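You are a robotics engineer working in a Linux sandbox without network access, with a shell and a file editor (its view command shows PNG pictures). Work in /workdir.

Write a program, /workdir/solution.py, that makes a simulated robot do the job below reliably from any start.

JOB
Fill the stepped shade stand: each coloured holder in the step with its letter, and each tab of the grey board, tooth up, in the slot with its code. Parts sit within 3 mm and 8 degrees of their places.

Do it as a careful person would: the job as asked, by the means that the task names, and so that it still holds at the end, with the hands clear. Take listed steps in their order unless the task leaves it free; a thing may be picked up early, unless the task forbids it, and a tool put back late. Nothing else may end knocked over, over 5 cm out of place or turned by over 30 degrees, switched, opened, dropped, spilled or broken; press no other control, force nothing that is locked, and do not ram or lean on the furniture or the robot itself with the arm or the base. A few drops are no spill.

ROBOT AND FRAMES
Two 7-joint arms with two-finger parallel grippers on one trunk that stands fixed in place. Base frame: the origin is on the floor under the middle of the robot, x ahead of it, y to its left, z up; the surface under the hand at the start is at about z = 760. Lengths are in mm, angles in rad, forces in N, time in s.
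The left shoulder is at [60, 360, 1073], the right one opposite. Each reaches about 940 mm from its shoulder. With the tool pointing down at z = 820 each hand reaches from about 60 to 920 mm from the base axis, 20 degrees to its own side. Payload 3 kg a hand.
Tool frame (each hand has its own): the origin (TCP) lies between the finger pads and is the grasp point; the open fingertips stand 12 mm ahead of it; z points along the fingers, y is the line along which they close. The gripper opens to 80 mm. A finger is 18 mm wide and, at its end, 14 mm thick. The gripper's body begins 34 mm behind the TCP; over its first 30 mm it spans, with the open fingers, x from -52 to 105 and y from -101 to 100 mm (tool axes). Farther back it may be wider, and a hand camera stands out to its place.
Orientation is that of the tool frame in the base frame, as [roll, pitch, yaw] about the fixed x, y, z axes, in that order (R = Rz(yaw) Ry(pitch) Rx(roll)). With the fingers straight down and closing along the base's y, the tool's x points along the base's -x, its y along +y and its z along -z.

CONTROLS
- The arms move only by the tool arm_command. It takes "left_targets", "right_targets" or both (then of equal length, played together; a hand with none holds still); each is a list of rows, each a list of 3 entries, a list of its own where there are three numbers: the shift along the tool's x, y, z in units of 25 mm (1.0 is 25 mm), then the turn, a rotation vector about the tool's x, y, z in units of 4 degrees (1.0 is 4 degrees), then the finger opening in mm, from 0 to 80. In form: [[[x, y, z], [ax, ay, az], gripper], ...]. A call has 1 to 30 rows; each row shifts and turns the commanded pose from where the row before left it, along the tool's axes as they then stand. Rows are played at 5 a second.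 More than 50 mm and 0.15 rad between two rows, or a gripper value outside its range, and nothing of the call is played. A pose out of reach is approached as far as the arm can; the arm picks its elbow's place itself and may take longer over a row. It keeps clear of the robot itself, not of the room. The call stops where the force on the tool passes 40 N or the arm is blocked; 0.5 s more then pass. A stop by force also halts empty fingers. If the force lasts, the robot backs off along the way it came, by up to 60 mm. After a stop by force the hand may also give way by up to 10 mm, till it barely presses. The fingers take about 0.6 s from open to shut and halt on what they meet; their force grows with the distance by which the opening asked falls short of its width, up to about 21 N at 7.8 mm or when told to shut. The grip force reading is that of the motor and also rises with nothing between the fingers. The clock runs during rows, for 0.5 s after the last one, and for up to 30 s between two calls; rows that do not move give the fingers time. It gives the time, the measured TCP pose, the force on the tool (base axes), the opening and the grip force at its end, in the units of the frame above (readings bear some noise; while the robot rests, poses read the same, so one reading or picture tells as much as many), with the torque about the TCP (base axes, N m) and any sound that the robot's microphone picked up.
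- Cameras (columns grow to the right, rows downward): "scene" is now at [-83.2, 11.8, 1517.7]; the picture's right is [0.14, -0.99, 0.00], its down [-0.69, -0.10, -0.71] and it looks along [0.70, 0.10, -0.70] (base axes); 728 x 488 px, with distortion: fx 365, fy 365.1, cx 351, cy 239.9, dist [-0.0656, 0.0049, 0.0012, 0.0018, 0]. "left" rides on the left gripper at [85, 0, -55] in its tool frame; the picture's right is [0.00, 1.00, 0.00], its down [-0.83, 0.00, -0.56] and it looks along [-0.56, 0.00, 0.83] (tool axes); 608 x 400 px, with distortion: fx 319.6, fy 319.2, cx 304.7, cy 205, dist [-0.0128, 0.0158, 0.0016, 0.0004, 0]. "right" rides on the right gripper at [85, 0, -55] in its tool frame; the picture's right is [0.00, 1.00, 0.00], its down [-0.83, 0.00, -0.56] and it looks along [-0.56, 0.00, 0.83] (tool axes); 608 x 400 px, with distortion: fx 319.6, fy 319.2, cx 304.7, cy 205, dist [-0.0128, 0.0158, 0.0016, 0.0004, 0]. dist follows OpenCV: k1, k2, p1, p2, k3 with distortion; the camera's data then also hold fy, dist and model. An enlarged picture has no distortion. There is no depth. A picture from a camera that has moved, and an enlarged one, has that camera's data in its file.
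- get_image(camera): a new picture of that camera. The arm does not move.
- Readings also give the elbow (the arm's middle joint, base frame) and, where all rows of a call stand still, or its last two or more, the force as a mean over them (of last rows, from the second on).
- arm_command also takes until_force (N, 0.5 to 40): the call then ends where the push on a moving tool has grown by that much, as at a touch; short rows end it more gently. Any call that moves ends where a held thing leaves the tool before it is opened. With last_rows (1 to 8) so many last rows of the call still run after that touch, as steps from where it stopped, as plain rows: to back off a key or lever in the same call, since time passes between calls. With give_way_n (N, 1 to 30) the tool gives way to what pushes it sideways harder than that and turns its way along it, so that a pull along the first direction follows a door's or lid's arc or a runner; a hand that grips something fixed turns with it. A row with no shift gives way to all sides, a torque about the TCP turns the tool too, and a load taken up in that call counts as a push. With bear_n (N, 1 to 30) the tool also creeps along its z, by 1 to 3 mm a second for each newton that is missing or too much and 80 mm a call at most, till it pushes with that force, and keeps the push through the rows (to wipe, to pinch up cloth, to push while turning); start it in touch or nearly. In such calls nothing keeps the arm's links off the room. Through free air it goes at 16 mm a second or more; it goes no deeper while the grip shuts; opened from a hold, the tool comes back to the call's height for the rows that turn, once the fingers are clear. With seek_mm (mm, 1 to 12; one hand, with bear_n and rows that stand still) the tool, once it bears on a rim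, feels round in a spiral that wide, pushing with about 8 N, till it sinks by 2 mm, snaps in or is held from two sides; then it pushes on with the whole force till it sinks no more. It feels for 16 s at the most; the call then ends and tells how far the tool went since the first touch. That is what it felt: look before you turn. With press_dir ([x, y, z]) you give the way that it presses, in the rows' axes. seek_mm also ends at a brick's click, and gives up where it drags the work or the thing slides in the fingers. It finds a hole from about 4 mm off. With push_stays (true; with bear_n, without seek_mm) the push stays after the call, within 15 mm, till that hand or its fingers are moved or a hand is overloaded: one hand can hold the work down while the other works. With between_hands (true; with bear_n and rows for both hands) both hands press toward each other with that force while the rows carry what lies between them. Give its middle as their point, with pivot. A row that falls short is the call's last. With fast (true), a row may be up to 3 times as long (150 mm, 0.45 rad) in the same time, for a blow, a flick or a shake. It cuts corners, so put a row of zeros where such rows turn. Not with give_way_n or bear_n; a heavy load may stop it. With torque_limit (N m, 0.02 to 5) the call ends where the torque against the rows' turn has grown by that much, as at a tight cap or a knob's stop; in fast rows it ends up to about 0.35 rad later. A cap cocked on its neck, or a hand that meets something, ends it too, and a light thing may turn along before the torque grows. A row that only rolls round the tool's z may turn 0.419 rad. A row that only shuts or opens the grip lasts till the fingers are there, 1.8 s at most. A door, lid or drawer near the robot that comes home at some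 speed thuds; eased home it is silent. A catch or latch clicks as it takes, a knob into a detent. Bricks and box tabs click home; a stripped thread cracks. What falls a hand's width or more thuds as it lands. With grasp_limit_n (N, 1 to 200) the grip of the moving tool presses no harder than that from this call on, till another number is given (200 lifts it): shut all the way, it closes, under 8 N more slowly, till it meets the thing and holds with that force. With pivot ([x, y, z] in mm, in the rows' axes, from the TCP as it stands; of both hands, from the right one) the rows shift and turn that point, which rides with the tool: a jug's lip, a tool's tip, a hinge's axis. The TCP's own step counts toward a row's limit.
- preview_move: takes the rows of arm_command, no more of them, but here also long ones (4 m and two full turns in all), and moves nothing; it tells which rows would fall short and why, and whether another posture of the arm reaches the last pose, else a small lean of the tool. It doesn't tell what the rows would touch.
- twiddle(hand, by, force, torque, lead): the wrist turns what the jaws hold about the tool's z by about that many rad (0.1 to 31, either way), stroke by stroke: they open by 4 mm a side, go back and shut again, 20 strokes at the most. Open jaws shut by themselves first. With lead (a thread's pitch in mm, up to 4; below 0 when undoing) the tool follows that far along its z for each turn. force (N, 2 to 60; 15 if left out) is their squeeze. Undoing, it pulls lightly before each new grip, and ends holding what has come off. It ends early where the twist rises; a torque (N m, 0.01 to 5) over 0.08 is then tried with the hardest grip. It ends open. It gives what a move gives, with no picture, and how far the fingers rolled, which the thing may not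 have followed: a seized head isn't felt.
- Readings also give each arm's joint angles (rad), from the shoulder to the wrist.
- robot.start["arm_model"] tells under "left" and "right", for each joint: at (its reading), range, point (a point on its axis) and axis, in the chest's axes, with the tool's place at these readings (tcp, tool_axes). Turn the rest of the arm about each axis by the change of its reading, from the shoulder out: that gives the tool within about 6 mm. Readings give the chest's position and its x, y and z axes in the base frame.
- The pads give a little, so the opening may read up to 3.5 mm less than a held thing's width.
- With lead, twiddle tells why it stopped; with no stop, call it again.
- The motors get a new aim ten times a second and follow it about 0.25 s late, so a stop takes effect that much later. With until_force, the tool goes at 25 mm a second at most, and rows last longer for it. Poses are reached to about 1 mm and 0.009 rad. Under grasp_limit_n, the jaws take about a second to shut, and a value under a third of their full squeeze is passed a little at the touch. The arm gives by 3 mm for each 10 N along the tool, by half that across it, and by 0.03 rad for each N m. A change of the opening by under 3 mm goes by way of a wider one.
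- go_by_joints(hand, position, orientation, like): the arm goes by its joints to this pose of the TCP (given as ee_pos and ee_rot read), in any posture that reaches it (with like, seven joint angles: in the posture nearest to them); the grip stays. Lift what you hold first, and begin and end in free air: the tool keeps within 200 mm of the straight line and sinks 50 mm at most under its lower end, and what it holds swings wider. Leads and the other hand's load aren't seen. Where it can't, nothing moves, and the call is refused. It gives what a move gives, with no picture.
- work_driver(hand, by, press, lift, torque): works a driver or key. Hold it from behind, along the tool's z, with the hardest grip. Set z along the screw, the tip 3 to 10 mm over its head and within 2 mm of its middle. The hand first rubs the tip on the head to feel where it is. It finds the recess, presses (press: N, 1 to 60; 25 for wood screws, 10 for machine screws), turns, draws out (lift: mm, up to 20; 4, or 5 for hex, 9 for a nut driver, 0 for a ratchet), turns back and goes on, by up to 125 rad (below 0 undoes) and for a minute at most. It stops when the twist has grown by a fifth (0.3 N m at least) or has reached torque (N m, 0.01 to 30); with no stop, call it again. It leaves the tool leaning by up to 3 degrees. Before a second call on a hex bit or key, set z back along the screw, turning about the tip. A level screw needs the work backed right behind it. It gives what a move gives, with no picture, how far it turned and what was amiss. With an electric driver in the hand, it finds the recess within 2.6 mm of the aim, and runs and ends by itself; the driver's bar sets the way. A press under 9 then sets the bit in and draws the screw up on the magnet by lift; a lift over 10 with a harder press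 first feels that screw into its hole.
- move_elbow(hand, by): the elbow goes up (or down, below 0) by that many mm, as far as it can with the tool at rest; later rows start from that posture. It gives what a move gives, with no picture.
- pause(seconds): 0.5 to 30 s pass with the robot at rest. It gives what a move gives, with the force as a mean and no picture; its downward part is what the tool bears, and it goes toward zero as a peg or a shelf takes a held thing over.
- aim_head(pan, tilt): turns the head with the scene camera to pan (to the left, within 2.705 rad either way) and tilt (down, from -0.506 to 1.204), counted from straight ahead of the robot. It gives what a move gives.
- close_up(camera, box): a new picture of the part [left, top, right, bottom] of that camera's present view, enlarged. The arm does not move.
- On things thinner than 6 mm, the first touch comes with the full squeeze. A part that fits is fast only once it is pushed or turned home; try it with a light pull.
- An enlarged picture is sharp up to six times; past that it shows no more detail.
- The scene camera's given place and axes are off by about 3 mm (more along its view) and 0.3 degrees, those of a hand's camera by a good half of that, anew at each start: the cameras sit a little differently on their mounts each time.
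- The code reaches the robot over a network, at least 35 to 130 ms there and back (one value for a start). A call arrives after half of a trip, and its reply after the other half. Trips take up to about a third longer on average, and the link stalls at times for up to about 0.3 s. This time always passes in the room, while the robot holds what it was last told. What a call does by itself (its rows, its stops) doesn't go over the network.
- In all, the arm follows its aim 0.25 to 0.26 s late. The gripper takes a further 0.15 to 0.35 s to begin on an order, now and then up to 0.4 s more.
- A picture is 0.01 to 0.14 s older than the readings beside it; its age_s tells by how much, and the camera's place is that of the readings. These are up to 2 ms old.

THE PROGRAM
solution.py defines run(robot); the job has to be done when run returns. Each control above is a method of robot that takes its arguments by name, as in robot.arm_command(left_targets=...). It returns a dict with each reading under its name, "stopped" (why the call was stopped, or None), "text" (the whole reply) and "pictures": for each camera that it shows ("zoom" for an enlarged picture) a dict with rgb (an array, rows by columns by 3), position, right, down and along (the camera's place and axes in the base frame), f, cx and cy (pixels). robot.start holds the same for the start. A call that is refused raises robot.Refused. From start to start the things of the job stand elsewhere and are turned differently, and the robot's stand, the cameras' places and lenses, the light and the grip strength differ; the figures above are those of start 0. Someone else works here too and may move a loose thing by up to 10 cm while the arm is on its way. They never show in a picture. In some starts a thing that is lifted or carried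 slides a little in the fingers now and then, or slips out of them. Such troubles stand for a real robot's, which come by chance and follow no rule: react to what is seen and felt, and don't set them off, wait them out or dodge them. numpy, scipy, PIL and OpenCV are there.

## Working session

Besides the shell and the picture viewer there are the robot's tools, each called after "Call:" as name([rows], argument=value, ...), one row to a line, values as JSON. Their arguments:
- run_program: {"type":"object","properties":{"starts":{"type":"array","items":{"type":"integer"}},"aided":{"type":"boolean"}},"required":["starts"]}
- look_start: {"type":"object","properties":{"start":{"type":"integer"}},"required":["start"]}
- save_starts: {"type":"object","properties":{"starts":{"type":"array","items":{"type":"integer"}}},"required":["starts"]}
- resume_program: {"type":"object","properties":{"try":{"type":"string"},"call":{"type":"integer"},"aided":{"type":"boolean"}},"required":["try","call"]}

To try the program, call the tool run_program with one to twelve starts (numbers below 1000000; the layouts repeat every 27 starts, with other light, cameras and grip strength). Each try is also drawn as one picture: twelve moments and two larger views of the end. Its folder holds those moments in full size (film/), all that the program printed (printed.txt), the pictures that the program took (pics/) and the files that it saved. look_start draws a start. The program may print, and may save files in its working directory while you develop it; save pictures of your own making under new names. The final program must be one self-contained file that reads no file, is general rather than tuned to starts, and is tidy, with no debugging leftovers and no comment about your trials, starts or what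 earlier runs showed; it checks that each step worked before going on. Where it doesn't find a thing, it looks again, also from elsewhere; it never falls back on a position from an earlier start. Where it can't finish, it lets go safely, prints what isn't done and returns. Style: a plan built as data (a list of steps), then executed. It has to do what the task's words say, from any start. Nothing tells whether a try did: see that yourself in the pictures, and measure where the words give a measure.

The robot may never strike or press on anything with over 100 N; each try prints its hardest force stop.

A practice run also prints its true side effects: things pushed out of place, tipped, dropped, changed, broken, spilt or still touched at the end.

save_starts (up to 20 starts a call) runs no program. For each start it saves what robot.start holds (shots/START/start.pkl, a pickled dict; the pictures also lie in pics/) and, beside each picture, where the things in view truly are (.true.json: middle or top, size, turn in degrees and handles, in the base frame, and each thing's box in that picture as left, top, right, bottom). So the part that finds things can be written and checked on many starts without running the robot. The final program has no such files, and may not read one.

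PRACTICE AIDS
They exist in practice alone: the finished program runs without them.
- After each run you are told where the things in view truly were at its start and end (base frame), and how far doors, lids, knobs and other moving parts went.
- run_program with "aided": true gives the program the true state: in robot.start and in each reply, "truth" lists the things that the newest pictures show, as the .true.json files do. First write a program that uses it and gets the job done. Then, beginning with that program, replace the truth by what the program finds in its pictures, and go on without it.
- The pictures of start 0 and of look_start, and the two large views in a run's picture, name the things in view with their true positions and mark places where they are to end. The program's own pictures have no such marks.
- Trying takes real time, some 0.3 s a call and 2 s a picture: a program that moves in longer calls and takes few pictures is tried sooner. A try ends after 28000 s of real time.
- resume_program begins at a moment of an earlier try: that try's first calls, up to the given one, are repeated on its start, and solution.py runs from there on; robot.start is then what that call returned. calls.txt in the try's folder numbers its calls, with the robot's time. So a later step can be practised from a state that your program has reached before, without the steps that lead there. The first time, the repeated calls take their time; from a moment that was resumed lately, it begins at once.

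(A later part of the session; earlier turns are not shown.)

```bash
cd /workdir; cat src/2_vision.py
```

```text
# ---------------------------------------------------------------------------- pictures

class Lens:
    """A camera's plain picture data, its true seat as seen from its given one, and its white."""

    def __init__(self, picture):
        self.size = np.array(picture["rgb"].shape[1::-1])
        self.focal, self.middle = picture["f"], np.array([picture["cx"], picture["cy"]])
        self.seat, self.white = np.eye(4), np.ones(3)

    def box_around(self, camera, points):
        """The part of the camera's view that holds the points, in its own proportions."""
        if points is None:
            return [0, 0, *self.size.tolist()]
        local = place(inv(camera), points)
        pixels = local[:, :2] / np.maximum(local[:, 2:], 10) * self.focal + self.middle
        low, high = np.clip(pixels.min(0), 0, self.size), np.clip(pixels.max(0), 0, self.size)
        half = self.size / 2 * np.clip(((high - low + 8) / self.size).max(), 1 / 6, 1)
        middle = np.clip((low + high) / 2, half, self.size - half)
        return [int(value) for value in np.r_[middle - half, middle + half]]


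def camera_frame(picture):
    return frame_of(picture["position"], [picture[k] for k in ("right", "down", "along")])


def blocked(points, eye, solids):
    """Which points are hidden from the eye by any of the (frame, boxes) solids."""
    hidden = np.zeros(len(points), bool)
    for frame, boxes in solids:
        local = place(inv(frame), points)
        rays = place(inv(frame), eye) - local + 1e-9
        rays /= norm(rays, axis=1, keepdims=True)
        a = (boxes[:, None, 0] + 0.3 - local) / rays
        b = (boxes[:, None, 1] - 0.3 - local) / rays
        hidden |= (np.maximum(a, b).min(2) > np.maximum(np.minimum(a, b).max(2), 0.5)).any(0)
    return hidden


class View:
    """An enlarged (so undistorted) picture, with the solids that may hide things in it."""

    def __init__(self, picture, lens, given, solids=()):
        self.rgb = picture["rgb"].astype(np.float32)
        self.tone = cv2.GaussianBlur(16 * np.sqrt(self.rgb + 12), (0, 0), 0.7)
        self.given, self.lens, self.solids = given, lens, list(solids)
        self.focal, self.middle = picture["f"], np.array([picture["cx"], picture["cy"]])

    @property
    def frame(self):
        return self.given @ self.lens.seat

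    @property
    def eye(self):
        return self.frame[:3, 3]

    def project(self, points):
        local = place(inv(self.frame), points)
        return local[..., :2] / np.maximum(local[..., 2:], 1) * self.focal + self.middle

    def pixels_per_mm(self, point):
        return self.focal / norm(point - self.eye)

    def inside(self, pixels, margin=4):
        size = np.array(self.rgb.shape[1::-1])
        return ((pixels > margin) & (pixels < size - 1 - margin)).all(-1)

    def shows(self, points, solids=()):
        seen = self.inside(self.project(points))
        seen[seen] = ~blocked(points[seen], self.eye, self.solids + list(solids))
        return seen

    def covered(self):
        """Which pixels are taken up by the solids, or nearly so."""
        mask = np.zeros(self.rgb.shape[:2], np.uint8)
        for frame, boxes in self.solids:
            for box in boxes:
                corners = self.project(place(frame, corners_of(box)))
                cv2.fillConvexPoly(mask, cv2.convexHull(np.int32(corners)), 1)
        return cv2.dilate(mask, np.ones((19, 19))) > 0

    def read(self, points, image=None):
        """The image values at a two-dimensional array of points."""
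        return sample(self.rgb if image is None else image, self.project(points))

    def edge_points(self, shape, frame):
        """The shape's visible edge points, their pixels and the edges' directions there."""
        points = place(frame, shape.points)
        pixels = self.project(points)
        along = self.project(points + shape.tangents @ frame[:3, :3].T) - pixels
        length = norm(along, axis=1)
        seen = self.shows(points, [(frame, shape.boxes)])
        seen &= length > 0.25 * self.pixels_per_mm(frame[:3, 3])
        return points[seen], pixels[seen], along[seen] / length[seen, None]


def sample(image, pixels):
    pixels = pixels.astype(np.float32)
    return cv2.remap(image, pixels[..., 0], pixels[..., 1], cv2.INTER_LINEAR,
                     borderMode=cv2.BORDER_REPLICATE)


def disc(radius):
    return cv2.getStructuringElement(cv2.MORPH_ELLIPSE, (2 * radius + 1,) * 2)


def across(along):
    return np.c_[-along[:, 1], along[:, 0]]


# ---------------------------------------------------------------------------- fitting shapes

Fit = namedtuple("Fit", "frame support")
EDGE_CONTRAST = 4.0
AIMING_ERROR = 0.0015


def nearest_edges(view, pixels, along, reach):
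    """How far across each edge point the picture shows an edge (NaN where it shows none)."""
    steps = np.arange(-reach - 1, reach + 1.01, 0.5)
    lines = pixels[:, None] + steps[None, :, None] * across(along)[:, None]
    profile = np.mean([sample(view.tone, lines + k * along[:, None]) for k in range(-2, 3)], 0)
    slope, steps = norm(profile[:, 2:] - profile[:, :-2], axis=2), steps[2:-2]
    before, here, after = slope[:, :-2], slope[:, 1:-1], slope[:, 2:]
    peaks = (here >= after) & (here > before) & (here > EDGE_CONTRAST)
    merit = peaks * np.sqrt(here) * np.exp(-(steps / reach) ** 2)
    best = np.arange(len(pixels)), merit.argmax(1)
    bend = np.minimum((before - 2 * here + after)[best], -1e-6)
    return np.where(peaks[best], steps[best[1]] + 0.25 * (before - after)[best] / bend, np.nan)


def fit_shape(shape, frame, views, doubt, reaches=(2.0, 1.2, 0.8)):
    """Moves the shape onto the edges in the views; support is the share of edges then found.

    doubt says how far it may move: mm along and degrees about its own axes. reaches are the
    search distances of the rounds, in mm.
    """
    doubt = np.r_[doubt[:3], np.radians(doubt[3:])]
    moved = np.zeros(6)
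    for reach in np.repeat(reaches, 2):
        normal, pull = np.diag(doubt ** -2.0), -moved / doubt ** 2
        hits = []
        for view in views:
            points, pixels, along = view.edge_points(shape, frame)
            if len(points) < 4:
                continue
            scale = view.pixels_per_mm(place(frame, shape.centre))
            window = max(2.0, reach * scale)
            miss = nearest_edges(view, pixels, along, window)
            hits.append(abs(miss) < max(1.0, 0.45 * scale))
            found = ~np.isnan(miss)
            points, miss, normals = points[found], miss[found], across(along[found])
            local = place(inv(view.frame), points)
            in_camera = np.c_[normals, -(normals * local[:, :2]).sum(1) / local[:, 2]]
            in_part = (in_camera * view.focal / local[:, 2:]) @ view.frame[:3, :3].T @ frame[:3, :3]
            rows = np.c_[in_part, np.cross(place(inv(frame), points) - shape.centre, in_part)]
            weight = 1 / (1 + (3 * miss / window) ** 2) ** 2 / max(1.0, len(points) / 60)
            normal += rows.T @ (rows * weight[:, None])
            pull += rows.T @ (miss * weight)
        if not hits:
            return Fit(frame, 0.0)
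        step = np.linalg.solve(normal, pull)
        moved += step
        frame = frame @ about(shape.centre, motion_of(step))
    return Fit(frame, np.concatenate(hits).mean())


def search_shape(shape, frame, view, motions, doubt, blur=0.8, tries=4):
    """Tries the frame moved by each of the motions, and fits the shape from the best few."""
    points, _, along = view.edge_points(shape, frame)
    if len(points) < 4:
        return Fit(frame, 0.0)
    every = max(1, len(points) // 200)
    points, (x, y) = points[::every], along[::every].T
    sigma = max(0.8, round(2 * blur * view.pixels_per_mm(place(frame, shape.centre))) / 2)
    merit = []
    for batch in batches(motions, 500):
        pixels = view.project(place_all(batch, points))
        xx, xy, yy = np.moveaxis(sample(edge_field(view, sigma), pixels), -1, 0)
        merit.append((((xx - yy) * (y * y - x * x) - 4 * xy * x * y) * view.inside(pixels)).sum(1))
    merit, fits = np.concatenate(merit), []
    marks = view.project(place_all(motions, points[::max(1, len(points) // 12)]))
    for _ in range(tries):
        best = merit.argmax()
        fits.append(fit_shape(shape, motions[best] @ frame, [view], doubt, blur * np.array((2.2, 1.4, 0.9))))
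        merit[norm(marks - marks[best], axis=2).mean(1) < 2 * sigma] = -np.inf
    return max(fits, key=lambda fit: fit.support)


@functools.lru_cache(maxsize=2)
def edge_field(view, sigma):
    """The blurred directions of a picture's edges, with weak and strong ones counting alike."""
    dx, dy = (cv2.Sobel(view.tone, cv2.CV_32F, *order) / 8 for order in ((1, 0), (0, 1)))
    field = np.dstack([(dx * dx).sum(2), (dx * dy).sum(2), (dy * dy).sum(2)])
    field /= (field[..., 0] + field[..., 2] + (1.5 * EDGE_CONTRAST) ** 2)[..., None]
    return cv2.GaussianBlur(field, (0, 0), sigma)


def desk_motions(centre, slides, yaws=(0,), lifts=(0,)):
    """All combinations of shifts along the desk, turns about the centre, and lifts."""
    turns = [about(centre, turn("z", yaw)) for yaw in yaws]
    shifts = [shift(*xyz) for xyz in itertools.product(slides, slides, lifts)]
    return (np.array(shifts)[:, None] @ np.array(turns)[None]).reshape(-1, 4, 4)


# ---------------------------------------------------------------------------- colour and print

HUES = {"A": 5.0, "B": 52.0, "C": 208.0}


def colourfulness(rgb, white, letter):
    """How much each pixel looks like the colour that goes with a letter, from 0 to 1."""
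    hue, saturation, value = np.moveaxis(
        cv2.cvtColor((rgb / white * white.mean()).astype(np.float32), cv2.COLOR_RGB2HSV), -1, 0)
    off = abs((hue - HUES[letter] + 180) % 360 - 180)
    width, palest, deepest = {"A": (13, 0.3, 0.8), "B": (14, 0.1, 1.1), "C": (18, 0.14, 0.7)}[letter]
    return (np.clip((width - off) / 5, 0, 1) * np.clip((saturation - palest) / 0.1, 0, 1)
            * np.clip((deepest - saturation) / 0.1 + 0.5, 0, 1) * np.clip(value / 15 - 1.5, 0, 1))


def colour_letter_costs(colour, white):
    """How far a colour's hue lies from that of each letter, in degrees."""
    hue = cv2.cvtColor(np.float32([[colour / white]]), cv2.COLOR_RGB2HSV)[0, 0, 0]
    return np.array([abs((hue - HUES[letter] + 180) % 360 - 180) for letter in LETTERS])


def likeness(a, b):
    a, b = a - a.mean(), b - b.mean()
    return float((a * b).sum() / (norm(a) * norm(b) + 1e-6))


def facing(view, frame, face):
    """The cosine of the angle at which the camera sees a face."""
    ray = view.eye - place(frame, face.middle)
    return frame[:3, :3] @ np.cross(face.right, face.up) @ ray / norm(ray)


def print_match(letter, frame, view):
    """How well the holder's print, and its blank faces, agree with the view; 1 is best."""
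    total = weights = 0.0
    for face, ink in HOLDER_FACES[letter]:
        weight = facing(view, frame, face)
        points = place(frame, face_points(face))
        seen = view.shows(points[::2, ::2].reshape(-1, 3)) if weight > 0.25 else np.zeros(1)
        if seen.mean() < 0.2:
            continue
        blur = PRINT_SCALE * max(0.4, 0.8 / view.pixels_per_mm(frame[:3, 3]))
        shade, ink = (
            (cv2.GaussianBlur(image, (0, 0), blur) - cv2.GaussianBlur(image, (0, 0), 20))[::2, ::2]
            .ravel()[seen] for image in (np.log(view.read(points).mean(2) + 8), ink))
        match = likeness(-shade, ink) if ink.any() else 0.7 - min(1.2, shade.std() / 0.12)
        total += match * weight * seen.sum()
        weights += weight * seen.sum()
    return total / weights if weights else 0.0


def code_matches(frame, view):
    """How well a tab's print and colour band agree with each of the codes."""
    side = 1 if facing(view, frame, tab_face(1, TAB_CODE_Z, 15)) > 0 else -1
    wide = tab_face(side, TAB_CODE_Z, 17)._replace(height=13)
    dark = -view.read(place(frame, face_points(wide))).mean(2)
    band = tab_face(side, np.mean(TAB_BAND), 4)._replace(height=6)
    colour = np.median(view.read(place(frame, face_points(band))).reshape(-1, 3), 0)
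    hue_cost = dict(zip(LETTERS, np.minimum(colour_letter_costs(colour, view.lens.white) / 100, 0.3)))
    return np.array([
        cv2.matchTemplate(dark, cv2.GaussianBlur(TAB_INK[code], (0, 0), 1.2),
                          cv2.TM_CCOEFF_NORMED).max() - hue_cost[code[0]] for code in CODES])


# ---------------------------------------------------------------------------- searching the desk

class Chart:
    """A grid over the desk, onto which pictures are laid flat."""

    def __init__(self, middle, half_x, half_y, step):
        self.step = step
        self.xy = np.stack(np.meshgrid(middle[0] + spread(half_x, step),
                                       middle[1] + spread(half_y, step), indexing="ij"), -1)

    def at(self, z):
        return np.dstack([self.xy, np.full(self.xy.shape[:2], z)])

    def cells(self, points):
        return np.rint((points[..., :2] - self.xy[0, 0]) / self.step).astype(np.int32)

    def value(self, image, points, outside):
        """The image's values under the points."""
        i, j = np.moveaxis(self.cells(points), -1, 0)
        within = (i >= 0) & (j >= 0) & (i < image.shape[0]) & (j < image.shape[1])
        return np.where(within, image[i * within, j * within], outside)

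    def oblong(self, yaw, half, size, offset=0.0):
        """A turned rectangle, drawn on a small square of the grid."""
        x, y = np.meshgrid(*[spread(size, self.step)] * 2, indexing="ij")
        c, s = np.cos(np.radians(yaw)), np.sin(np.radians(yaw))
        return np.float32((abs(c * x + s * y - offset) <= half[0]) & (abs(c * y - s * x) <= half[1]))

    def peaks(self, merits, yaws, count, apart):
        """The best (merit, x, y, yaw) of one merit image per yaw, no two close together."""
        best, which = np.max(merits, 0), np.argmax(merits, 0)
        found = []
        for _ in range(count):
            cell = np.unravel_index(best.argmax(), best.shape)
            found.append((best[cell], *self.xy[cell], yaws[which[cell]]))
            best[norm(self.xy - self.xy[cell], axis=2) < apart] = -np.inf
        return found


def mean_under(image, mask):
    return cv2.filter2D(image, -1, mask / mask.sum())


def guess_board(view):
    """Likely frames of the board: a grey oblong on the dark desk, with a white one on it."""
    chart = Chart((700, 0), 420, 640, 5.0)
    light = view.read(chart.at(DESK_Z + 14), cv2.GaussianBlur(np.log(view.rgb.min(2) + 25), (0, 0), 1))
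    yaws = spread(45, 3)
    merits = []
    for yaw in yaws:
        window = chart.oblong(yaw, np.add(BOARD_HALF, 28), 270)
        pattern = chart.oblong(yaw, BOARD_HALF, 270) + chart.oblong(yaw, (62, 68), 270, STEPS[1][0])
        pattern = (pattern - pattern.sum() / window.sum()) * window
        variance = mean_under(light ** 2, window) - mean_under(light, window) ** 2
        merits.append(cv2.filter2D(light, -1, pattern / norm(pattern))
                      / np.sqrt(window.sum() * (np.maximum(variance, 0) + 0.05)))
    return [shift(x, y, DESK_Z + BOARD_THICKNESS) @ turn("z", yaw)
            for _, x, y, yaw in chart.peaks(merits, yaws, 3, 80)]


def fit_board(guess, view):
    """The board near a guess, as far as one view from afar can tell."""
    motions = desk_motions(guess[:3, 3], spread(24, 3), spread(20, 2))
    return search_shape(BOARD_WITH_STAND, guess, view, motions, (10, 10, 0.1, 0.01, 0.01, 3), blur=1.6)


def refit_board(board, view):
    """The board as one close view shows it, starting from a frame that is nearly right."""
    motions = desk_motions(board[:3, 3], spread(18, 1.5), lifts=spread(4, 2))
    return search_shape(BOARD_WITH_STAND, board, view, motions, (4, 4, 4, 0.5, 0.5, 1))


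def calibrate(board, views):
    """The board frame on which the views agree; their cameras' seats are corrected to it."""
    lenses = list({id(view.lens): view.lens for view in views}.values())
    doubt = np.array([20, 20, 0.7, 0.001, 0.001, 0.05] + [1.5, 1.5, 2, 0.003, 0.003, 0.003] * len(lenses))
    sightings = []
    for view in views:
        fit = refit_board(board, view)
        if fit.support > 0.6:
            points, pixels, _ = view.edge_points(BOARD_WITH_STAND, fit.frame)
            sightings.append((view, place(inv(fit.frame), points[::8]), pixels[::8]))
    if any(sum(view.lens is lens for view, _, _ in sightings) < 3 for lens in lenses):
        raise Trouble("the hand cameras did not see the stand well enough")

    def misses(values):
        """The values and the views' errors, each in units of what is to be expected."""
        motions = [motion_of(six) for six in (values * doubt).reshape(-1, 6)]
        for lens, seat in zip(lenses, motions[1:]):
            lens.seat = seat
        return np.concatenate([values] + [
            (view.project(place(board @ motions[0], points)) - pixels).ravel()
            / (AIMING_ERROR * view.focal * np.sqrt(len(points) / 4)) for view, points, pixels in sightings])

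    values = least_squares(misses, np.zeros(len(doubt)), loss="soft_l1").x
    if norm(misses(values)) > 12:
        raise Trouble("the views of the stand do not agree")
    note("calibrated", len(sightings), norm(misses(values)), values * doubt)
    return board @ motion_of((values * doubt)[:6])


def board_white(view, board):
    """The colour that the grey board has in a view."""
    spots = np.array([[(x, y, 0) for y in spread(190, 10)] for x in (-85, -65, -45, -25, 90)])
    points = place(board, spots)
    seen = view.shows(points.reshape(-1, 3), [(board, BOARD_WITH_STAND.boxes)])
    return np.median(view.read(points).reshape(-1, 3)[seen], 0) if seen.sum() > 10 else None


def step_letters(view, board, white):
    """The letter of each step, from the front one back, or None if they are not all clear."""
    costs = []
    for x, z in STEPS:
        rims = [[(x + dx, y + dy, z) for dx in spread(6, 1) for dy in (-5, 5)]
                for y in (-LETTER_PATCH_Y, LETTER_PATCH_Y)]
        colours = view.read(place(board, rims)).reshape(-1, 3) / white
        vivid = colours[np.argsort(np.ptp(colours, axis=1))[-16:]]
        costs.append(colour_letter_costs(vivid.mean(0) * white, white))
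    rows, columns = linear_sum_assignment(costs)
    return [LETTERS[k] for k in columns] if np.array(costs)[rows, columns].max() < 25 else None


def guess_holder(letter, views, chart):
    """Likely places (merit, x, y, yaw) of a holder: bars of its colour and size."""
    points = chart.at(DESK_Z + 18)
    colour, seen = np.zeros((2, *points.shape[:2]), np.float32)
    for view in views:
        image = cv2.morphologyEx(colourfulness(view.rgb, view.lens.white, letter), cv2.MORPH_CLOSE, np.ones((3, 3)))
        weight = view.inside(view.project(points)) * view.read(points, np.float32(~view.covered()))
        colour += weight * view.read(points, image)
        seen += weight
    colour /= np.maximum(seen, 1)
    yaws = np.arange(0, 180, 6)
    merits = [mean_under(colour, chart.oblong(yaw, (12, 48), 90))
              - 1.5 * mean_under(colour, chart.oblong(yaw, (38, 78), 90) - chart.oblong(yaw, (25, 63), 90))
              for yaw in yaws]
    return [peak for peak in chart.peaks(merits, yaws, 3, 60) if peak[0] > 0.2]


# How a holder can lie: its roll about its long axis, and the height of its middle.
HOLDER_RESTS = [(0, 12.0), (90, 12.0), (-90, 12.0), (180, 12.0), (59, 13.4), (-59, 13.4)]
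HOLDER_DOUBT = (5, 5, 5, 8, 6, 6)


def refit_holder(letter, frame, view, reach=6.0):
    """The holder near a frame; the support counts its edges and its print alike."""
    motions = desk_motions(place(frame, HOLDER.centre), spread(reach, 1.5), spread(reach, 3), (-4, 0, 4))
    fit = search_shape(HOLDER, frame, view, motions, HOLDER_DOUBT, blur=1.0, tries=2)
    return Fit(fit.frame, (fit.support + print_match(letter, fit.frame, view)) / 2)


def fit_holder(letter, guesses, view):
    """The holder near one of the guesses (x, y, ground, yaw), whichever way it lies there."""
    fits = []
    for (roll, height), (x, y, ground, yaw), flip in itertools.product(HOLDER_RESTS, guesses, (0, 180)):
        frame = shift(x, y, ground + height) @ turn("z", yaw + flip) @ turn("y", roll)
        fits.append(refit_holder(letter, frame @ shift(*-HOLDER.centre), view, reach=12))
        if fits[-1].support > 0.8:
            break
    fits.sort(key=lambda fit: -fit.support)
    note("rests", [round(float(f.support), 2) for f in fits[:6]], len(fits))
    for fit in fits[:3]:
        for pitch in (0, -7, 7):
            fits.append(refit_holder(letter, fit.frame @ about(HOLDER.centre, turn("x", pitch)), view, reach=4.5))
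    return max(fits, key=lambda fit: fit.support)


def refit_level(shape, frame, view, reach):
    """The shape near a frame, given that it can only have slid and turned on the level."""
    unmoved = fit_shape(shape, frame, [view], (0.7, 0.7, 0.1, 0.02, 0.02, 0.03), reaches=(1.5, 1.0, 0.72))
    motions = desk_motions(place(frame, shape.centre), spread(reach, 1.5), spread(reach / 2, 1.5))
    moved = search_shape(shape, frame, view, motions, (2, 2, 0.1, 0.02, 0.02, 1), tries=2)
    return moved if moved.support > unmoved.support + 0.04 else unmoved


def find_level(shape, frame, view):
    """The shape within a hand's breadth of a frame, on the same level."""
    motions = desk_motions(place(frame, shape.centre), spread(108, 6), spread(40, 5))
    rough = search_shape(shape, frame, view, motions, (6, 6, 0.1, 0.02, 0.02, 4), blur=3.0, tries=6)
    return max((refit_level(shape, start, view, 7.5) for start in (frame, rough.frame)), key=lambda fit: fit.support)


# ---------------------------------------------------------------------------- mapping the clutter

BASELINE = 30.0
LOWEST, TALLEST = 44.0, 280.0
NEAR_ENOUGH, FARTHEST = 480.0, 620.0
MISMATCH_UNIT = 20000


def texture(view):
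    """The colours and shading slopes of a picture; these do not change with the exposure."""
    red, green, blue = cv2.split(cv2.GaussianBlur(np.log(view.rgb + 15), (0, 0), 0.8))
    grey = (red + green + blue) / 12
    return np.dstack([red - green, blue - green, cv2.Sobel(grey, -1, 1, 0), cv2.Sobel(grey, -1, 0, 1)])


def mismatches(view, others, nearnesses):
    """For each inverse depth and pixel, how much the other views differ from the view there."""
    size, own = view.rgb.shape[1::-1], texture(view)
    lens = np.array([[view.focal, 0, view.middle[0]], [0, view.focal, view.middle[1]], [0, 0, 1]])
    costs = np.zeros((*size[::-1], len(nearnesses)), np.uint16)
    for other in others:
        motion, image = inv(other.frame) @ view.frame, texture(other)
        clear = np.float32(~other.covered())
        for k, nearness in enumerate(nearnesses):
            plane = lens @ (motion[:3, :3] + np.outer(motion[:3, 3], (0, 0, nearness))) @ inv(lens)
            there, seen = (cv2.warpPerspective(layer, inv(plane), size) for layer in (image, clear))
            difference = cv2.transform(cv2.absdiff(there, own), np.ones((1, 4)))
            cost = cv2.blur(np.minimum(difference, 0.35), (5, 5)) / len(others) + (seen < 0.5)
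            costs[..., k] += np.uint16(MISMATCH_UNIT * cost)
    return costs


def surface_points(view, others):
    """Points, in the camera's frame, on the edges that views from close by also show."""
    nearnesses = np.arange(1 / 1000, 1 / 110, 0.75 / (BASELINE * view.focal))
    costs = mismatches(view, others, nearnesses)
    best = np.clip(costs.argmin(2), 2, len(nearnesses) - 3)
    around = best[..., None] + np.arange(-2, 3)
    _, before, least, after, _ = np.moveaxis(np.take_along_axis(costs, around, 2) / MISMATCH_UNIT, 2, 0)
    np.put_along_axis(costs, around, MISMATCH_UNIT, 2)
    rival = costs.min(2) / MISMATCH_UNIT
    level = best + 0.5 * (before - after) / np.maximum(before + after - 2 * least, 1e-6)
    sure = (rival > 1.35 * least + 0.009) & (np.max([before, after, rival], 0) < 1) & ~view.covered()
    patches = np.int16(16 * sure * np.clip(level, 0, len(nearnesses)))
    cv2.filterSpeckles(patches, 0, 60, 16)
    slope = np.hypot(*(norm(cv2.Sobel(view.tone, -1, *order), axis=2) for order in ((1, 0), (0, 1))))
    rows, columns = np.nonzero((patches > 0) & (slope > 0.5 * cv2.dilate(slope, np.ones((7, 7)))))
    rays = np.c_[(np.c_[columns, rows] - view.middle) / view.focal, np.ones(len(rows))]
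    points = rays / np.interp(level[rows, columns], range(len(nearnesses)), nearnesses)[:, None]
    return np.float32(points[norm(points, axis=1) < FARTHEST])


def clutter_edges(chart, points, ranges):
    """How high the points reach over the desk; those seen from afar only count where none is close."""
    near = ranges < NEAR_ENOUGH
    points = points[near | (KDTree(points[near]).query(points, distance_upper_bound=41)[0] > 40)]
    levels = np.arange(LOWEST, TALLEST, 4.0)
    cells = np.c_[chart.cells(points), (points[:, 2] - DESK_Z - LOWEST) // 4].astype(int)
    counts = np.zeros((*chart.xy.shape[:2], len(levels)), np.float32)
    np.add.at(counts, tuple(cells[((cells >= 0) & (cells < counts.shape)).all(1)].T), 1)
    dense = (counts > 0) & (27 * ndimage.uniform_filter(counts, 3) > 7.5)
    return (dense * np.float32(levels + 4)).max(2)


def clutter_heights(tops):
    """Two maps of the things whose edges reach so high: a generous one and a lean one."""
    heights = np.zeros_like(tops)
    for level in np.arange(LOWEST + 4, TALLEST, 8.0):
        blobs, count = ndimage.label(ndimage.binary_dilation(tops >= level, iterations=3))
        for cells in ((blobs == k + 1) & (tops >= level) for k in range(count)):
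            if cells.sum() < 12 and not heights[cells].any():
                tops = tops * ~cells
                continue
            filled = np.zeros_like(heights)
            hull = cv2.convexHull(cv2.findNonZero(np.uint8(cells)))
            cv2.fillConvexPoly(filled, hull, float(min(tops[cells].max(), level * (1 + level / 270))))
            heights = np.maximum(heights, filled)
    return heights, cv2.morphologyEx(tops, cv2.MORPH_CLOSE, disc(7))
```

```bash
cd /workdir; cat src/3_arms.py src/4_planning.py src/5_parts_handling.py
```

```text
# ---------------------------------------------------------------------------- the arms

SIDES = {"left": 1, "right": -1}
CAMERA_MOUNT = frame_of((85, 0, -55), [(0, 1, 0), (-0.8275, 0, -0.5614), (-0.5614, 0, 0.8275)])
FINGER_TIP = 12.0
HAND_BOXES = np.array([
    block(21, 101, -108, -34), block(31, 40, -108, -70), block(13, 17, -82, -44, -41),  # body
    block(17, 15, -83, -48, 93), block(24, 7, -98, -68, 54),  # camera and its bracket
    block(25, 46, -146, -108, 0, 46), block(8, 52, -128, -108, 0, -52)], float)  # handle, cable
FINGER_BOXES = np.array([((-9, 0, -6), (9, 14.5, FINGER_TIP)), ((-10, 3, -12), (10, 19, -6)),
                         ((-10, 6, -18), (10, 23, -12)), ((-11, 6, -34), (11, 27.5, -18))], float)
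HAND_SKIN = np.vstack([skin(box, 6.0) for box in HAND_BOXES])
FINGER_SKIN = np.vstack([skin(box, 3.0) for box in FINGER_BOXES])
UNDERSIDE = np.array([(np.cos(a) * np.sin(b), np.sin(a) * np.sin(b), -np.cos(b))
                      for b, count in ((0, 1), (0.4, 7), (0.8, 12), (1.2, 16), (1.57, 16))
                      for a in np.arange(count) * 2 * np.pi / count])
ROW_LIMIT = 30
PACE = 45.0
STRAIGHTEST_ELBOW = 0.68


def both_fingers(points, opening):
    moved = points + (0, opening / 2, 0)
    return np.concatenate([moved, moved * (1, -1, 1)])


def gripper_boxes(opening):
    return np.concatenate([HAND_BOXES, np.sort(both_fingers(FINGER_BOXES, opening), axis=1)])


class Kinematics:
    """An arm's joints and bulk. Postures keep the third joint at zero, so the elbow is up."""

    def __init__(self, start, side):
        model = start["arm_model"][side]
        chest = frame_of(start["chest position"], start["chest axes"])
        self.rest, self.limits = np.array(model["at"]), np.array(model["range"])
        self.limits = self.limits + (0.12, -0.12)
        self.limits[3, 0], self.limits[5, 0] = STRAIGHTEST_ELBOW, 0.25
        self.pivots, self.axes = place(chest, model["point"]), model["axis"] @ chest[:3, :3].T
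        self.axes /= norm(self.axes, axis=1, keepdims=True)
        self.tool = chest @ frame_of(model["tcp"], model["tool_axes"])
        self.twists = np.zeros((7, 4, 4))
        self.twists[:, :3, :3] = np.cross(np.eye(3), self.axes[:, None])
        self.twists[:, :3, 3] = np.cross(self.pivots, self.axes)
        wrist = self.pivots[4]
        back = self.axes[4] * np.sign(self.axes[4] @ (self.pivots[3] - wrist))
        inward = -SIDES[side] * self.axes[5]
        self.forearm = np.array([np.r_[wrist + a * back + b * inward, radius] for a, b, radius in (
            (0, 0, 56), (0, 75, 56), (70, 75, 48), (140, 45, 52), (210, 10, 58), (280, 0, 60), (350, 0, 62))])
        self.wrist = np.array([(0, 0, -130, 51), (0, 0, -165, 49), (0, 0, -207, 53), (0, 0, -235, 50)], float)

    def links(self, postures):
        """For each joint, how the link behind it has moved from the rest posture."""
        angles = (postures - self.rest).T[..., None, None]
        twists = self.twists[:, None]
        turns = np.eye(4) + np.sin(angles) * twists + (1 - np.cos(angles)) * (twists @ twists)
        return np.array(list(itertools.accumulate(turns, np.matmul)))

    def tools(self, postures):
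        return self.links(postures)[-1] @ self.tool

    def solve(self, goals):
        """A posture for each tool frame, and whether it really gets there."""
        postures = np.tile((0.0, 0.5, 0.0, 1.6, 0.0, 1.1, 0.0), (len(goals), 1))
        postures[:, 0] = np.arctan2(*(goals[:, :2, 3] - self.pivots[0, :2]).T[::-1]) * self.axes[0, 2]
        left_over = inv(self.tools(postures)) @ goals
        postures[:, 6] = (self.axes[6] @ self.tool[:3, 2]) * np.arctan2(
            left_over[:, 1, 0] - left_over[:, 0, 1], left_over[:, 0, 0] + left_over[:, 1, 1])
        for _ in range(16):
            links = self.links(postures)
            tools = links[-1] @ self.tool
            axes = np.einsum("jnab,jb->nja", links[..., :3, :3], self.axes)
            pivots = np.einsum("jnab,jb->nja", links[..., :3, :], np.c_[self.pivots, np.ones(7)])
            effect = np.dstack([np.cross(axes, tools[:, None, :3, 3] - pivots) / 300, axes])
            effect[:, 2] = 0
            error = np.c_[(goals - tools)[:, :3, 3] / 300,
                          np.cross(tools[:, :3, :3], goals[:, :3, :3], axis=1).sum(2) / 2]
            step = np.linalg.solve(effect @ effect.transpose(0, 2, 1) + 1e-3 * np.eye(7),
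                                   effect @ error[..., None])[..., 0]
            postures += step / np.maximum(1, abs(step).max(1, keepdims=True) / 0.4)
        middle = self.limits.mean(1)
        postures = (postures - middle + np.pi) % (2 * np.pi) - np.pi + middle
        within = ((postures > self.limits[:, 0]) & (postures < self.limits[:, 1])).all(1)
        return postures, within & (abs(self.tools(postures) - goals)[:, :3].max((1, 2)) < 0.1)

    def underside(self, postures):
        """Points on the lower surface of forearm and wrist."""
        links = self.links(postures)
        balls = [place_all(frames, spheres[:, :3])[:, :, None] + spheres[:, 3:, None] * UNDERSIDE
                 for frames, spheres in ((links[4], self.forearm), (links[-1] @ self.tool, self.wrist))]
        return np.concatenate(balls, 1).reshape(len(postures), -1, 3)


class Arm:
    """One arm with its gripper and camera."""

    def __init__(self, robot, side):
        self.robot, self.side = robot, side
        self.model = Kinematics(robot.start, side)
        self.lens = Lens(robot.start["pictures"][side])
        self.read(robot.start)
        self.aim, self.opening = self.pose, 80.0

    def read(self, reply):
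        self.pose = shift(*reply[self.side + "_ee_pos"])
        self.pose[:3, :3] = Rotation.from_euler("xyz", reply[self.side + "_ee_rot"]).as_matrix()
        self.posture = np.array(reply[self.side + "_joint angles"])
        self.width = float(np.clip(reply[self.side + "_gripper_width"], 0, 80))
        self.force = np.array(reply[self.side + "_force"])

    def rows_through(self, goals, pace):
        """Rows that lead straight from goal to goal, each with the frame that it ends in."""
        at = self.aim
        for goal in goals:
            distance, angle = gap(at, goal)
            count = int(max(distance / pace, angle / 7.5)) + 1
            stride, twist = (goal - at)[:3, 3] / count, rotation_of(inv(at) @ goal) / count
            for _ in range(count):
                row = [(stride @ at[:3, :3] / 25).tolist(), (np.degrees(twist) / 4).tolist(), self.opening]
                at = shift(*stride) @ at @ spin(twist)
                yield row, at

    def play(self, goals, pace=PACE, wait=0, **options):
        """Moves through the goals and then waits some rows; gives why it stopped early, if it did."""
        steps = list(self.rows_through(list(goals) + [goals[-1]] * wait, pace))
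        for batch in batches(steps, ROW_LIMIT):
            rows, ends = zip(*batch)
            reply = self.robot.arm_command(**{self.side + "_targets": list(rows)}, **options)
            self.read(reply)
            distance, angle = gap(self.pose, ends[-1])
            stopped = reply["stopped"] or ("the arm fell short" if distance > 7 or angle > 3 else None)
            lost_track = stopped or "out of reach" in reply["text"]
            trust = 1.0 if lost_track else 1 - 0.8 / max(1.0, distance / 1.6, angle / 0.8)
            self.aim = blend(ends[-1], self.pose, trust)
            if stopped:
                return stopped
        return None

    def move(self, goals, **options):
        stopped = self.play(goals, **options)
        if stopped:
            raise Trouble(f"the {self.side} arm stopped: {stopped}")

    def aim_for(self, goal):
        """The aim that allows for the share of the present error that tends to stay."""
        return goal @ inv(blend(self.aim, self.pose, 0.45)) @ self.aim

    def settle(self, goal, point=(0, 0, 0), within=0.7):
        """Goes to a goal nearby, again and again until a point of the tool is where the goal has it."""
        for _ in range(4):
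            miss = place(self.pose, point) - place(goal, point)
            if norm(miss * (1, 1, 0.6)) < within and gap(self.pose, goal)[1] < 0.8:
                return
            self.move([self.aim_for(goal)], pace=8.0, wait=1)

    def set_fingers(self, opening):
        self.opening = opening
        self.play([self.aim])

    def raise_elbow(self):
        if abs(self.posture[2]) > 0.3:
            self.read(self.robot.move_elbow(hand=self.side, by=300))
            self.aim = self.pose

    def look(self, points=None):
        """A picture from the hand's camera, enlarged around the points if any are given."""
        camera = self.pose @ CAMERA_MOUNT
        picture = self.robot.close_up(camera=self.side, box=self.lens.box_around(camera, points))
        fingers = self.pose, gripper_boxes(self.width)[len(HAND_BOXES):]
        return View(picture["pictures"]["zoom"], self.lens, camera, [fingers])


# ---------------------------------------------------------------------------- planning moves

# Left of the board, from here back and from this height up, the arms keep out for the bench lamp.
ROOF_X, ROOF_Y, ROOF_Z = -25.0, 325.0, 1150.0
SAMPLES_PER_ROW = 4
TOUCHING = 40.0


class Terrain:
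    """How high everything on the desk reaches, and the room that this leaves for an arm."""

    def __init__(self, chart, ground, board, solids):
        self.chart, self.board = chart, board
        tops = np.zeros_like(ground)
        boxes = [place(frame, corners_of(box)) for frame, boxes in solids for box in boxes]
        for corners in sorted(boxes, key=lambda corners: corners[:, 2].max()):
            footprint = cv2.convexHull(chart.cells(corners)[:, ::-1].copy())
            cv2.fillConvexPoly(tops, footprint, corners[:, 2].max())
        self.heights = {0: np.maximum(ground, tops)}

    def over(self, points, margin):
        """The height of each point over all that lies within the margin of it."""
        if margin not in self.heights:
            self.heights[margin] = cv2.dilate(self.heights[0], disc(margin))
        return points[..., 2] - self.chart.value(self.heights[margin], points, DESK_Z)

    def room(self, points, margin):
        return self.over(points, margin).min(-1)

    def under_roof(self, underside):
        x, y, _ = np.moveaxis(place(inv(self.board), underside), -1, 0)
        return ~((x > ROOF_X) & (y > ROOF_Y) & (underside[..., 2] + 60 > ROOF_Z)).any(-1)

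    def bodies(self, model, tools, openings):
        """The tool frames within reach, by number; for each the points of the fingers, those of
        hand and forearm, and how near the joints come to their limits."""
        postures, reached = model.solve(tools)
        underside = model.underside(postures)
        chosen = np.flatnonzero(reached & self.under_roof(underside))
        tools, postures = tools[chosen], postures[chosen]
        apart = np.reshape(openings, (-1, 1, 1))[chosen] * both_fingers(0 * FINGER_SKIN, 1.0)
        fingers = place_all(tools, both_fingers(FINGER_SKIN, 0.0) + apart)
        bulk = np.hstack([place_all(tools, HAND_SKIN), underside[chosen]])
        slack = np.minimum(postures - model.limits[:, 0], model.limits[:, 1] - postures)
        return chosen, fingers, bulk, np.maximum(0, 1 - slack / 0.3).sum(1)

    def strain(self, model, tools, openings, spare=0):
        """How unwelcome each tool frame is; infinite if out of reach or touching something."""
        strain = np.full(len(tools), np.inf)
        hopeful = np.flatnonzero((tools[:, 2, 2] < 0.1) & (self.room(place_all(tools, HAND_SKIN[::20]), 4) > 2))
        for batch in batches(hopeful, 50):
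            chosen, fingers, bulk, stretch = self.bodies(model, tools[batch], np.array(openings)[batch])
            free = (self.room(fingers, 1 + spare) > 0.4 + spare) & (self.room(bulk, 4 + spare) > 2 + spare)
            close = sum(self.room(points, margin + spare) < height + spare for points, margin, height in (
                (bulk, 12, 7), (bulk, 7, 4), (bulk, 7, 4), (fingers, 4, 0.4)))
            strain[batch[chosen]] = np.where(free, close + 2 * stretch, np.inf)
        return strain

    def crowding(self, model, tools, openings):
        """Like the strain, but by degrees, so that a search can follow it; TOUCHING is too much."""
        crowding = np.full(len(tools), 10 * TOUCHING)
        chosen, fingers, bulk, stretch = self.bodies(model, tools, openings)
        crowding[chosen] = 2 * stretch
        for points, margin, height, weight in (
                (fingers, 1, 0.4, TOUCHING), (fingers, 3, 0.4, 1), (bulk, 2, 1, TOUCHING),
                (bulk, 4, 2, 4), (bulk, 6, 3, 2), (bulk, 9, 5, 1.5), (bulk, 12, 7, 1)):
            count = (self.over(points, margin) < height).sum(1)
            crowding[chosen] += weight * ((count > 0) + 0.1 * np.log1p(count))
        return crowding

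    def route(self, model, keys, carried):
        """Frames that lead through the keys and over all that is in the way, and a cost for them.

        carried are the points of the fingers and their load, in the tool's frame.
        """
        postures = sweep(model, keys)
        tools, underside = model.tools(postures), model.underside(postures)
        points = np.hstack([place_all(tools, np.vstack([HAND_SKIN, carried])), underside])
        lacking = ndimage.maximum_filter1d(12 - self.room(points, 10), 2 * SAMPLES_PER_ROW + 1)
        lifts = arch_over(np.maximum(lacking[::SAMPLES_PER_ROW], 0))
        frames = [raised(tool, lift) for tool, lift in zip(tools[::SAMPLES_PER_ROW], lifts)]
        postures, reached = model.solve(np.array(frames))
        unfit = ~(reached & self.under_roof(model.underside(postures)))
        pauses = [2 if lift > 15 else 1 for lift in lifts[[0, -1]]]
        frames = frames[:1] * pauses[0] + frames[1:-1] + frames[-1:] * pauses[1]
        return frames[int(lifts[0] == 0):] + [keys[-1]], lifts.max() + 300 * unfit.mean() + 200 * unfit.any()

    def viewpoint(self, model, target, offset, yaw):
        """The cost and the tool frame of a look at the target, from about target + offset."""
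        slides = spread(0.6, 0.15)
        strays = np.array([(x, y, 0) for x in slides for y in slides])
        eyes = target + offset + strays * norm(offset)
        rays = target + (eyes - target)[:, None] * np.linspace(0.15, 1, 60)[:, None]
        eye_costs = 9 * norm(strays, axis=1) + 6 * (self.room(rays, 0) < 0)
        rolls = np.array([turn("z", roll) @ inv(CAMERA_MOUNT) for roll in range(0, 360, 15)])
        tools = (np.array([aimed(eye, target) for eye in eyes])[:, None] @ rolls).reshape(-1, 4, 4)
        twist = abs((heading(tools[:, :2, 1].T) - 90 - yaw + 180) % 360 - 180)
        costs = np.repeat(eye_costs, len(rolls)) + 2 * np.arccos(-tools[:, 2, 2]) ** 2 + twist / 90
        for batch in batches(costs.argsort(), 50):
            total = costs[batch] + self.strain(model, tools[batch], np.full(len(batch), 80), spare=14)
            if total.min() < np.inf:
                return total.min(), tools[batch[total.argmin()]]
        return np.inf, None


def aimed(eye, target):
    """A camera frame at the eye that looks at the target."""
    along = (target - eye) / norm(target - eye)
    right = np.cross(along, (1, 0, 0.5))
    right /= norm(right)
    return frame_of(eye, [right, np.cross(along, right), along])


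def sweep(model, keys):
    """Postures that lead by the joints, at an even pace, through the key frames."""
    postures = model.solve(np.array(keys))[0]

    def between(shares):
        return np.transpose([np.interp(shares, range(len(keys)), joint) for joint in postures.T])

    shares = np.linspace(0, len(keys) - 1, 37)
    tools = model.tools(between(shares))
    rows = np.cumsum([0] + [max(distance / (0.85 * PACE), angle / 7, 1e-6)
                            for distance, angle in map(gap, tools, tools[1:])])
    samples = np.linspace(0, rows[-1], SAMPLES_PER_ROW * (int(rows[-1]) + 1) + 1)
    return between(np.interp(samples, rows, shares))


def arch_over(values):
    """The lowest curve without dips that lies over the values."""
    arch = values.copy()
    for i, j in itertools.combinations(range(len(values)), 2):
        arch[i:j + 1] = np.maximum(arch[i:j + 1], np.linspace(values[i], values[j], j + 1 - i))
    return arch


def cheapest_chain(leg_costs):
    """The nodes on the cheapest way from the first node to the last, or none if there is no way."""
    totals, before = dijkstra(np.where(np.isinf(leg_costs), 0, leg_costs), indices=0, return_predecessors=True)
    chain = [len(leg_costs) - 1]
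    while np.isfinite(totals[-1]) and chain[0] != 0:
        chain.insert(0, before[chain[0]])
    return chain if chain[0] == 0 else []


# ---------------------------------------------------------------------------- how the parts are handled

class Thing:
    """frame is where the thing was last seen, or None while that is unknown."""

    def __init__(self, name, shape):
        self.name, self.shape, self.frame = name, shape, None

    def __str__(self):
        return self.name

    def middle(self, frame=None):
        return place(self.frame if frame is None else frame, self.shape.centre)

    def offset_from(self, frame):
        return norm(self.middle() - self.middle(frame)), gap(self.frame, frame)[1]

    def surroundings(self, frame=None, margin=0):
        outward = self.shape.corners - self.shape.centre
        corners = self.shape.centre + 1.25 * outward + margin * np.sign(outward)
        return place(self.frame if frame is None else frame, corners)


class Part(Thing):
    """A thing that is carried. berth is what it sits in; sighting is the last close view of it."""

    def __init__(self, name, shape, code):
        super().__init__(f"{name} {code}", shape)
        self.code, self.berth, self.sighting, self.mishaps = code, None, None, 0

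    def lies(self):
        return abs(self.frame[2, self.long_axis]) < 0.7

    def levelled(self):
        """The frame that the part rolls into when level fingers close on it."""
        _, first, second = np.roll(self.frame[2, :3], -self.long_axis)
        roll = np.degrees(np.arctan2(first, second)) if self.lies() else 0.0
        return self.frame @ about(self.shape.centre, turn("xyz"[self.long_axis], 45 - (roll + 45) % 90))

    def refit_held(self, grip, view):
        """The part as it sits in the fingers, where it may have slid down and swung."""
        firm = fit_shape(self.shape, self.frame, [view], self.held_doubt, self.held_reaches)
        if grip.width < TAB_HALF[1]:
            return firm  # Seen edge-on, a slide does not show; the descent feels it instead.
        tool = self.frame @ grip.frame
        slips = np.array([raised(tool @ turn("y", swing) @ inv(tool), -slide)
                          for slide in range(-2, 13) for swing in spread(self.swing, 3)])
        slid = search_shape(self.shape, self.frame, view, slips, self.held_doubt, blur=0.6, tries=2)
        return slid if slid.support > firm.support + 0.06 else firm

    def spine(self):
        """The frame in the middle of a lying part that has y along the part and x level."""
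        along = self.frame[:3, self.long_axis]
        level = turn("z", heading(along) - 90)[:3, 0]
        return frame_of(self.middle(), [level, along, np.cross(level, along)])

    def breadth(self):
        """How wide the lying part is for level fingers."""
        return float(self.widths @ abs(inv(self.levelled()) @ self.spine())[:3, 0])

    def makeshift_tools(self, choices, flip):
        """Tool frames in the spine's frame, and finger openings, for rows of choices.

        A row holds: how far along the part (a share), how far aside, how much too high, and by
        how many degrees the hand is skewed, leans along the part and rolls over it.
        """
        along, aside, high, skew, _, roll = choices.T
        breadth, slant = self.breadth(), abs(np.tan(np.radians(skew)))
        tools = np.tile(np.eye(4), (len(choices), 1, 1))
        tools[:, :3, :3] = Rotation.from_euler("ZXY", choices[:, 3:], degrees=True).as_matrix()
        tools = tools @ turn("z", flip) @ DOWN
        x, y, z = tools[:, 2, :3].T
        tips = FINGER_TIP * z - 9 * abs(x) + breadth / 2 * abs(y) + np.maximum(0, -aside * y)
        tools[:, :2, 3] = aside[:, None] * tools[:, :2, 1]
        tools[:, 1, 3] += along * (self.grippable - breadth / 2 * slant - abs(aside) / 5) - 7 * tools[:, 1, 2]
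        tools[:, 2, 3] = high - self.grip_depth - tips
        return tools, breadth * np.hypot(1, slant) + 18 * slant + 2 * abs(aside) + abs(roll) / 4 + 10


# A way to hold a part: the tool's frame in the part's, the part's width there, the finger
# openings for taking and for leaving it, and how much it is disliked. slack leads from that
# frame to the one before the fingers close, if they are to draw the part straight.
Grip = namedtuple("Grip", "frame width taking leaving cost slack", defaults=[np.eye(4)])


class Berth:
    """A place for a part: the thing that carries it, its frame on that, and how deep it goes in."""

    def __init__(self, carrier, local, depth):
        self.carrier, self.local, self.depth = carrier, local, depth

    @property
    def frame(self):
        return self.carrier.frame @ self.local


def holder_grips():
    for roll, flip, offset, lean, depth in itertools.product(
            (0, 90, 180, 270), (-90, 90), (0, -20, 20, -37, 37), spread(45, 15), (6, 8, 15)):
        if depth == 15 or roll == 0:
            rise = 12 * np.cos(np.radians(lean)) + 9 * abs(np.sin(np.radians(lean))) - depth
            frame = (shift(*HOLDER.centre) @ turn("y", roll) @ shift(0, offset, 12 + rise)
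                     @ turn("x", lean) @ turn("z", flip) @ DOWN)
            yield Grip(frame, 24.0, 38.0, 31.0, abs(offset) / 30 + abs(lean) / 15 + 2 * (depth < 8))


def tab_grips():
    """Grips on the flat of the handle and, less liked, across its edges."""
    for flip, lean in itertools.product((0, 180), spread(30, 7.5)):
        for height in (37.5, 39.5):
            frame = shift(z=height - abs(lean) / 12) @ turn("x", lean) @ turn("z", flip - 90) @ DOWN
            yield Grip(frame, 3.0, 26.0, 17.0, abs(lean) / 12 + (height - 37.5) / 2)
        for height in (40.0, 46.0):
            frame = shift(z=height) @ turn("y", lean) @ turn("z", flip) @ DOWN
            yield Grip(frame, 9.6, 17.0, 16.0, 2.3 + abs(lean) / 12 + (height - 40) / 6)


class Holder(Part):
    long_axis, grips = 1, list(holder_grips())
    drop, safe_entry, tolerance = 2.5, 1.5, (2.0, 3.0)
    viewing_offsets = [(-60, 0, 165)]
    least_support = 0.6
    held_doubt, held_reaches, swing = (1, 3, 3, 4, 2, 0.5), (3.0, 2.0, 1.2, 0.8), 18
    widths, grippable, grip_depth = np.array([24.0, 100.0, 24.0]), 46.0, 3.0
    leeway = [(-1, 1), (-23, 23), (0, 8), (-45, 45), (-50, 50), (-25, 25)]
    dislikes = np.array([1, 1 / 15, 1 / 4, 1 / 4, 1 / 30, 1 / 6])

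    def __init__(self, letter):
        super().__init__("holder", HOLDER, letter)

    def refit(self, frame, view, reach=6.0):
        return refit_holder(self.code, frame, view, reach)


class Tab(Part):
    long_axis, grips = 2, list(tab_grips())
    drop, safe_entry, tolerance = 2.5, 6.0, (3.0, 7.0)
    viewing_offsets = [(-110, 0, 125), (110, 0, 125)]
    least_support = 0.68
    held_doubt, held_reaches, swing = (0.7, 0.7, 0.4, 1, 1, 0.5), (1.2, 0.8), 0
    widths, grippable, grip_depth = np.array([3.0, 9.6, 57.0]), 22.0, 4.0
    leeway = [(-1, 0.5), (-23, 23), (0, 3), (-50, 50), (-35, 35), (-0.5, 0.5)]
    dislikes = np.array([1, 1 / 15, 1 / 4, 1 / 20, 1 / 10, 0])

    def __init__(self, code):
        super().__init__("tab", TAB, code)

    def refit(self, frame, view, reach=3.0):
        motions = desk_motions(self.middle(frame), spread(reach, 1))
        fit = search_shape(TAB, frame, view, motions, (0.7, 0.7, 1, 2, 2, 2), blur=0.6, tries=2)
        match = code_matches(fit.frame, view)[CODES.index(self.code)]
        return Fit(fit.frame, (fit.support + match) / 2)
```

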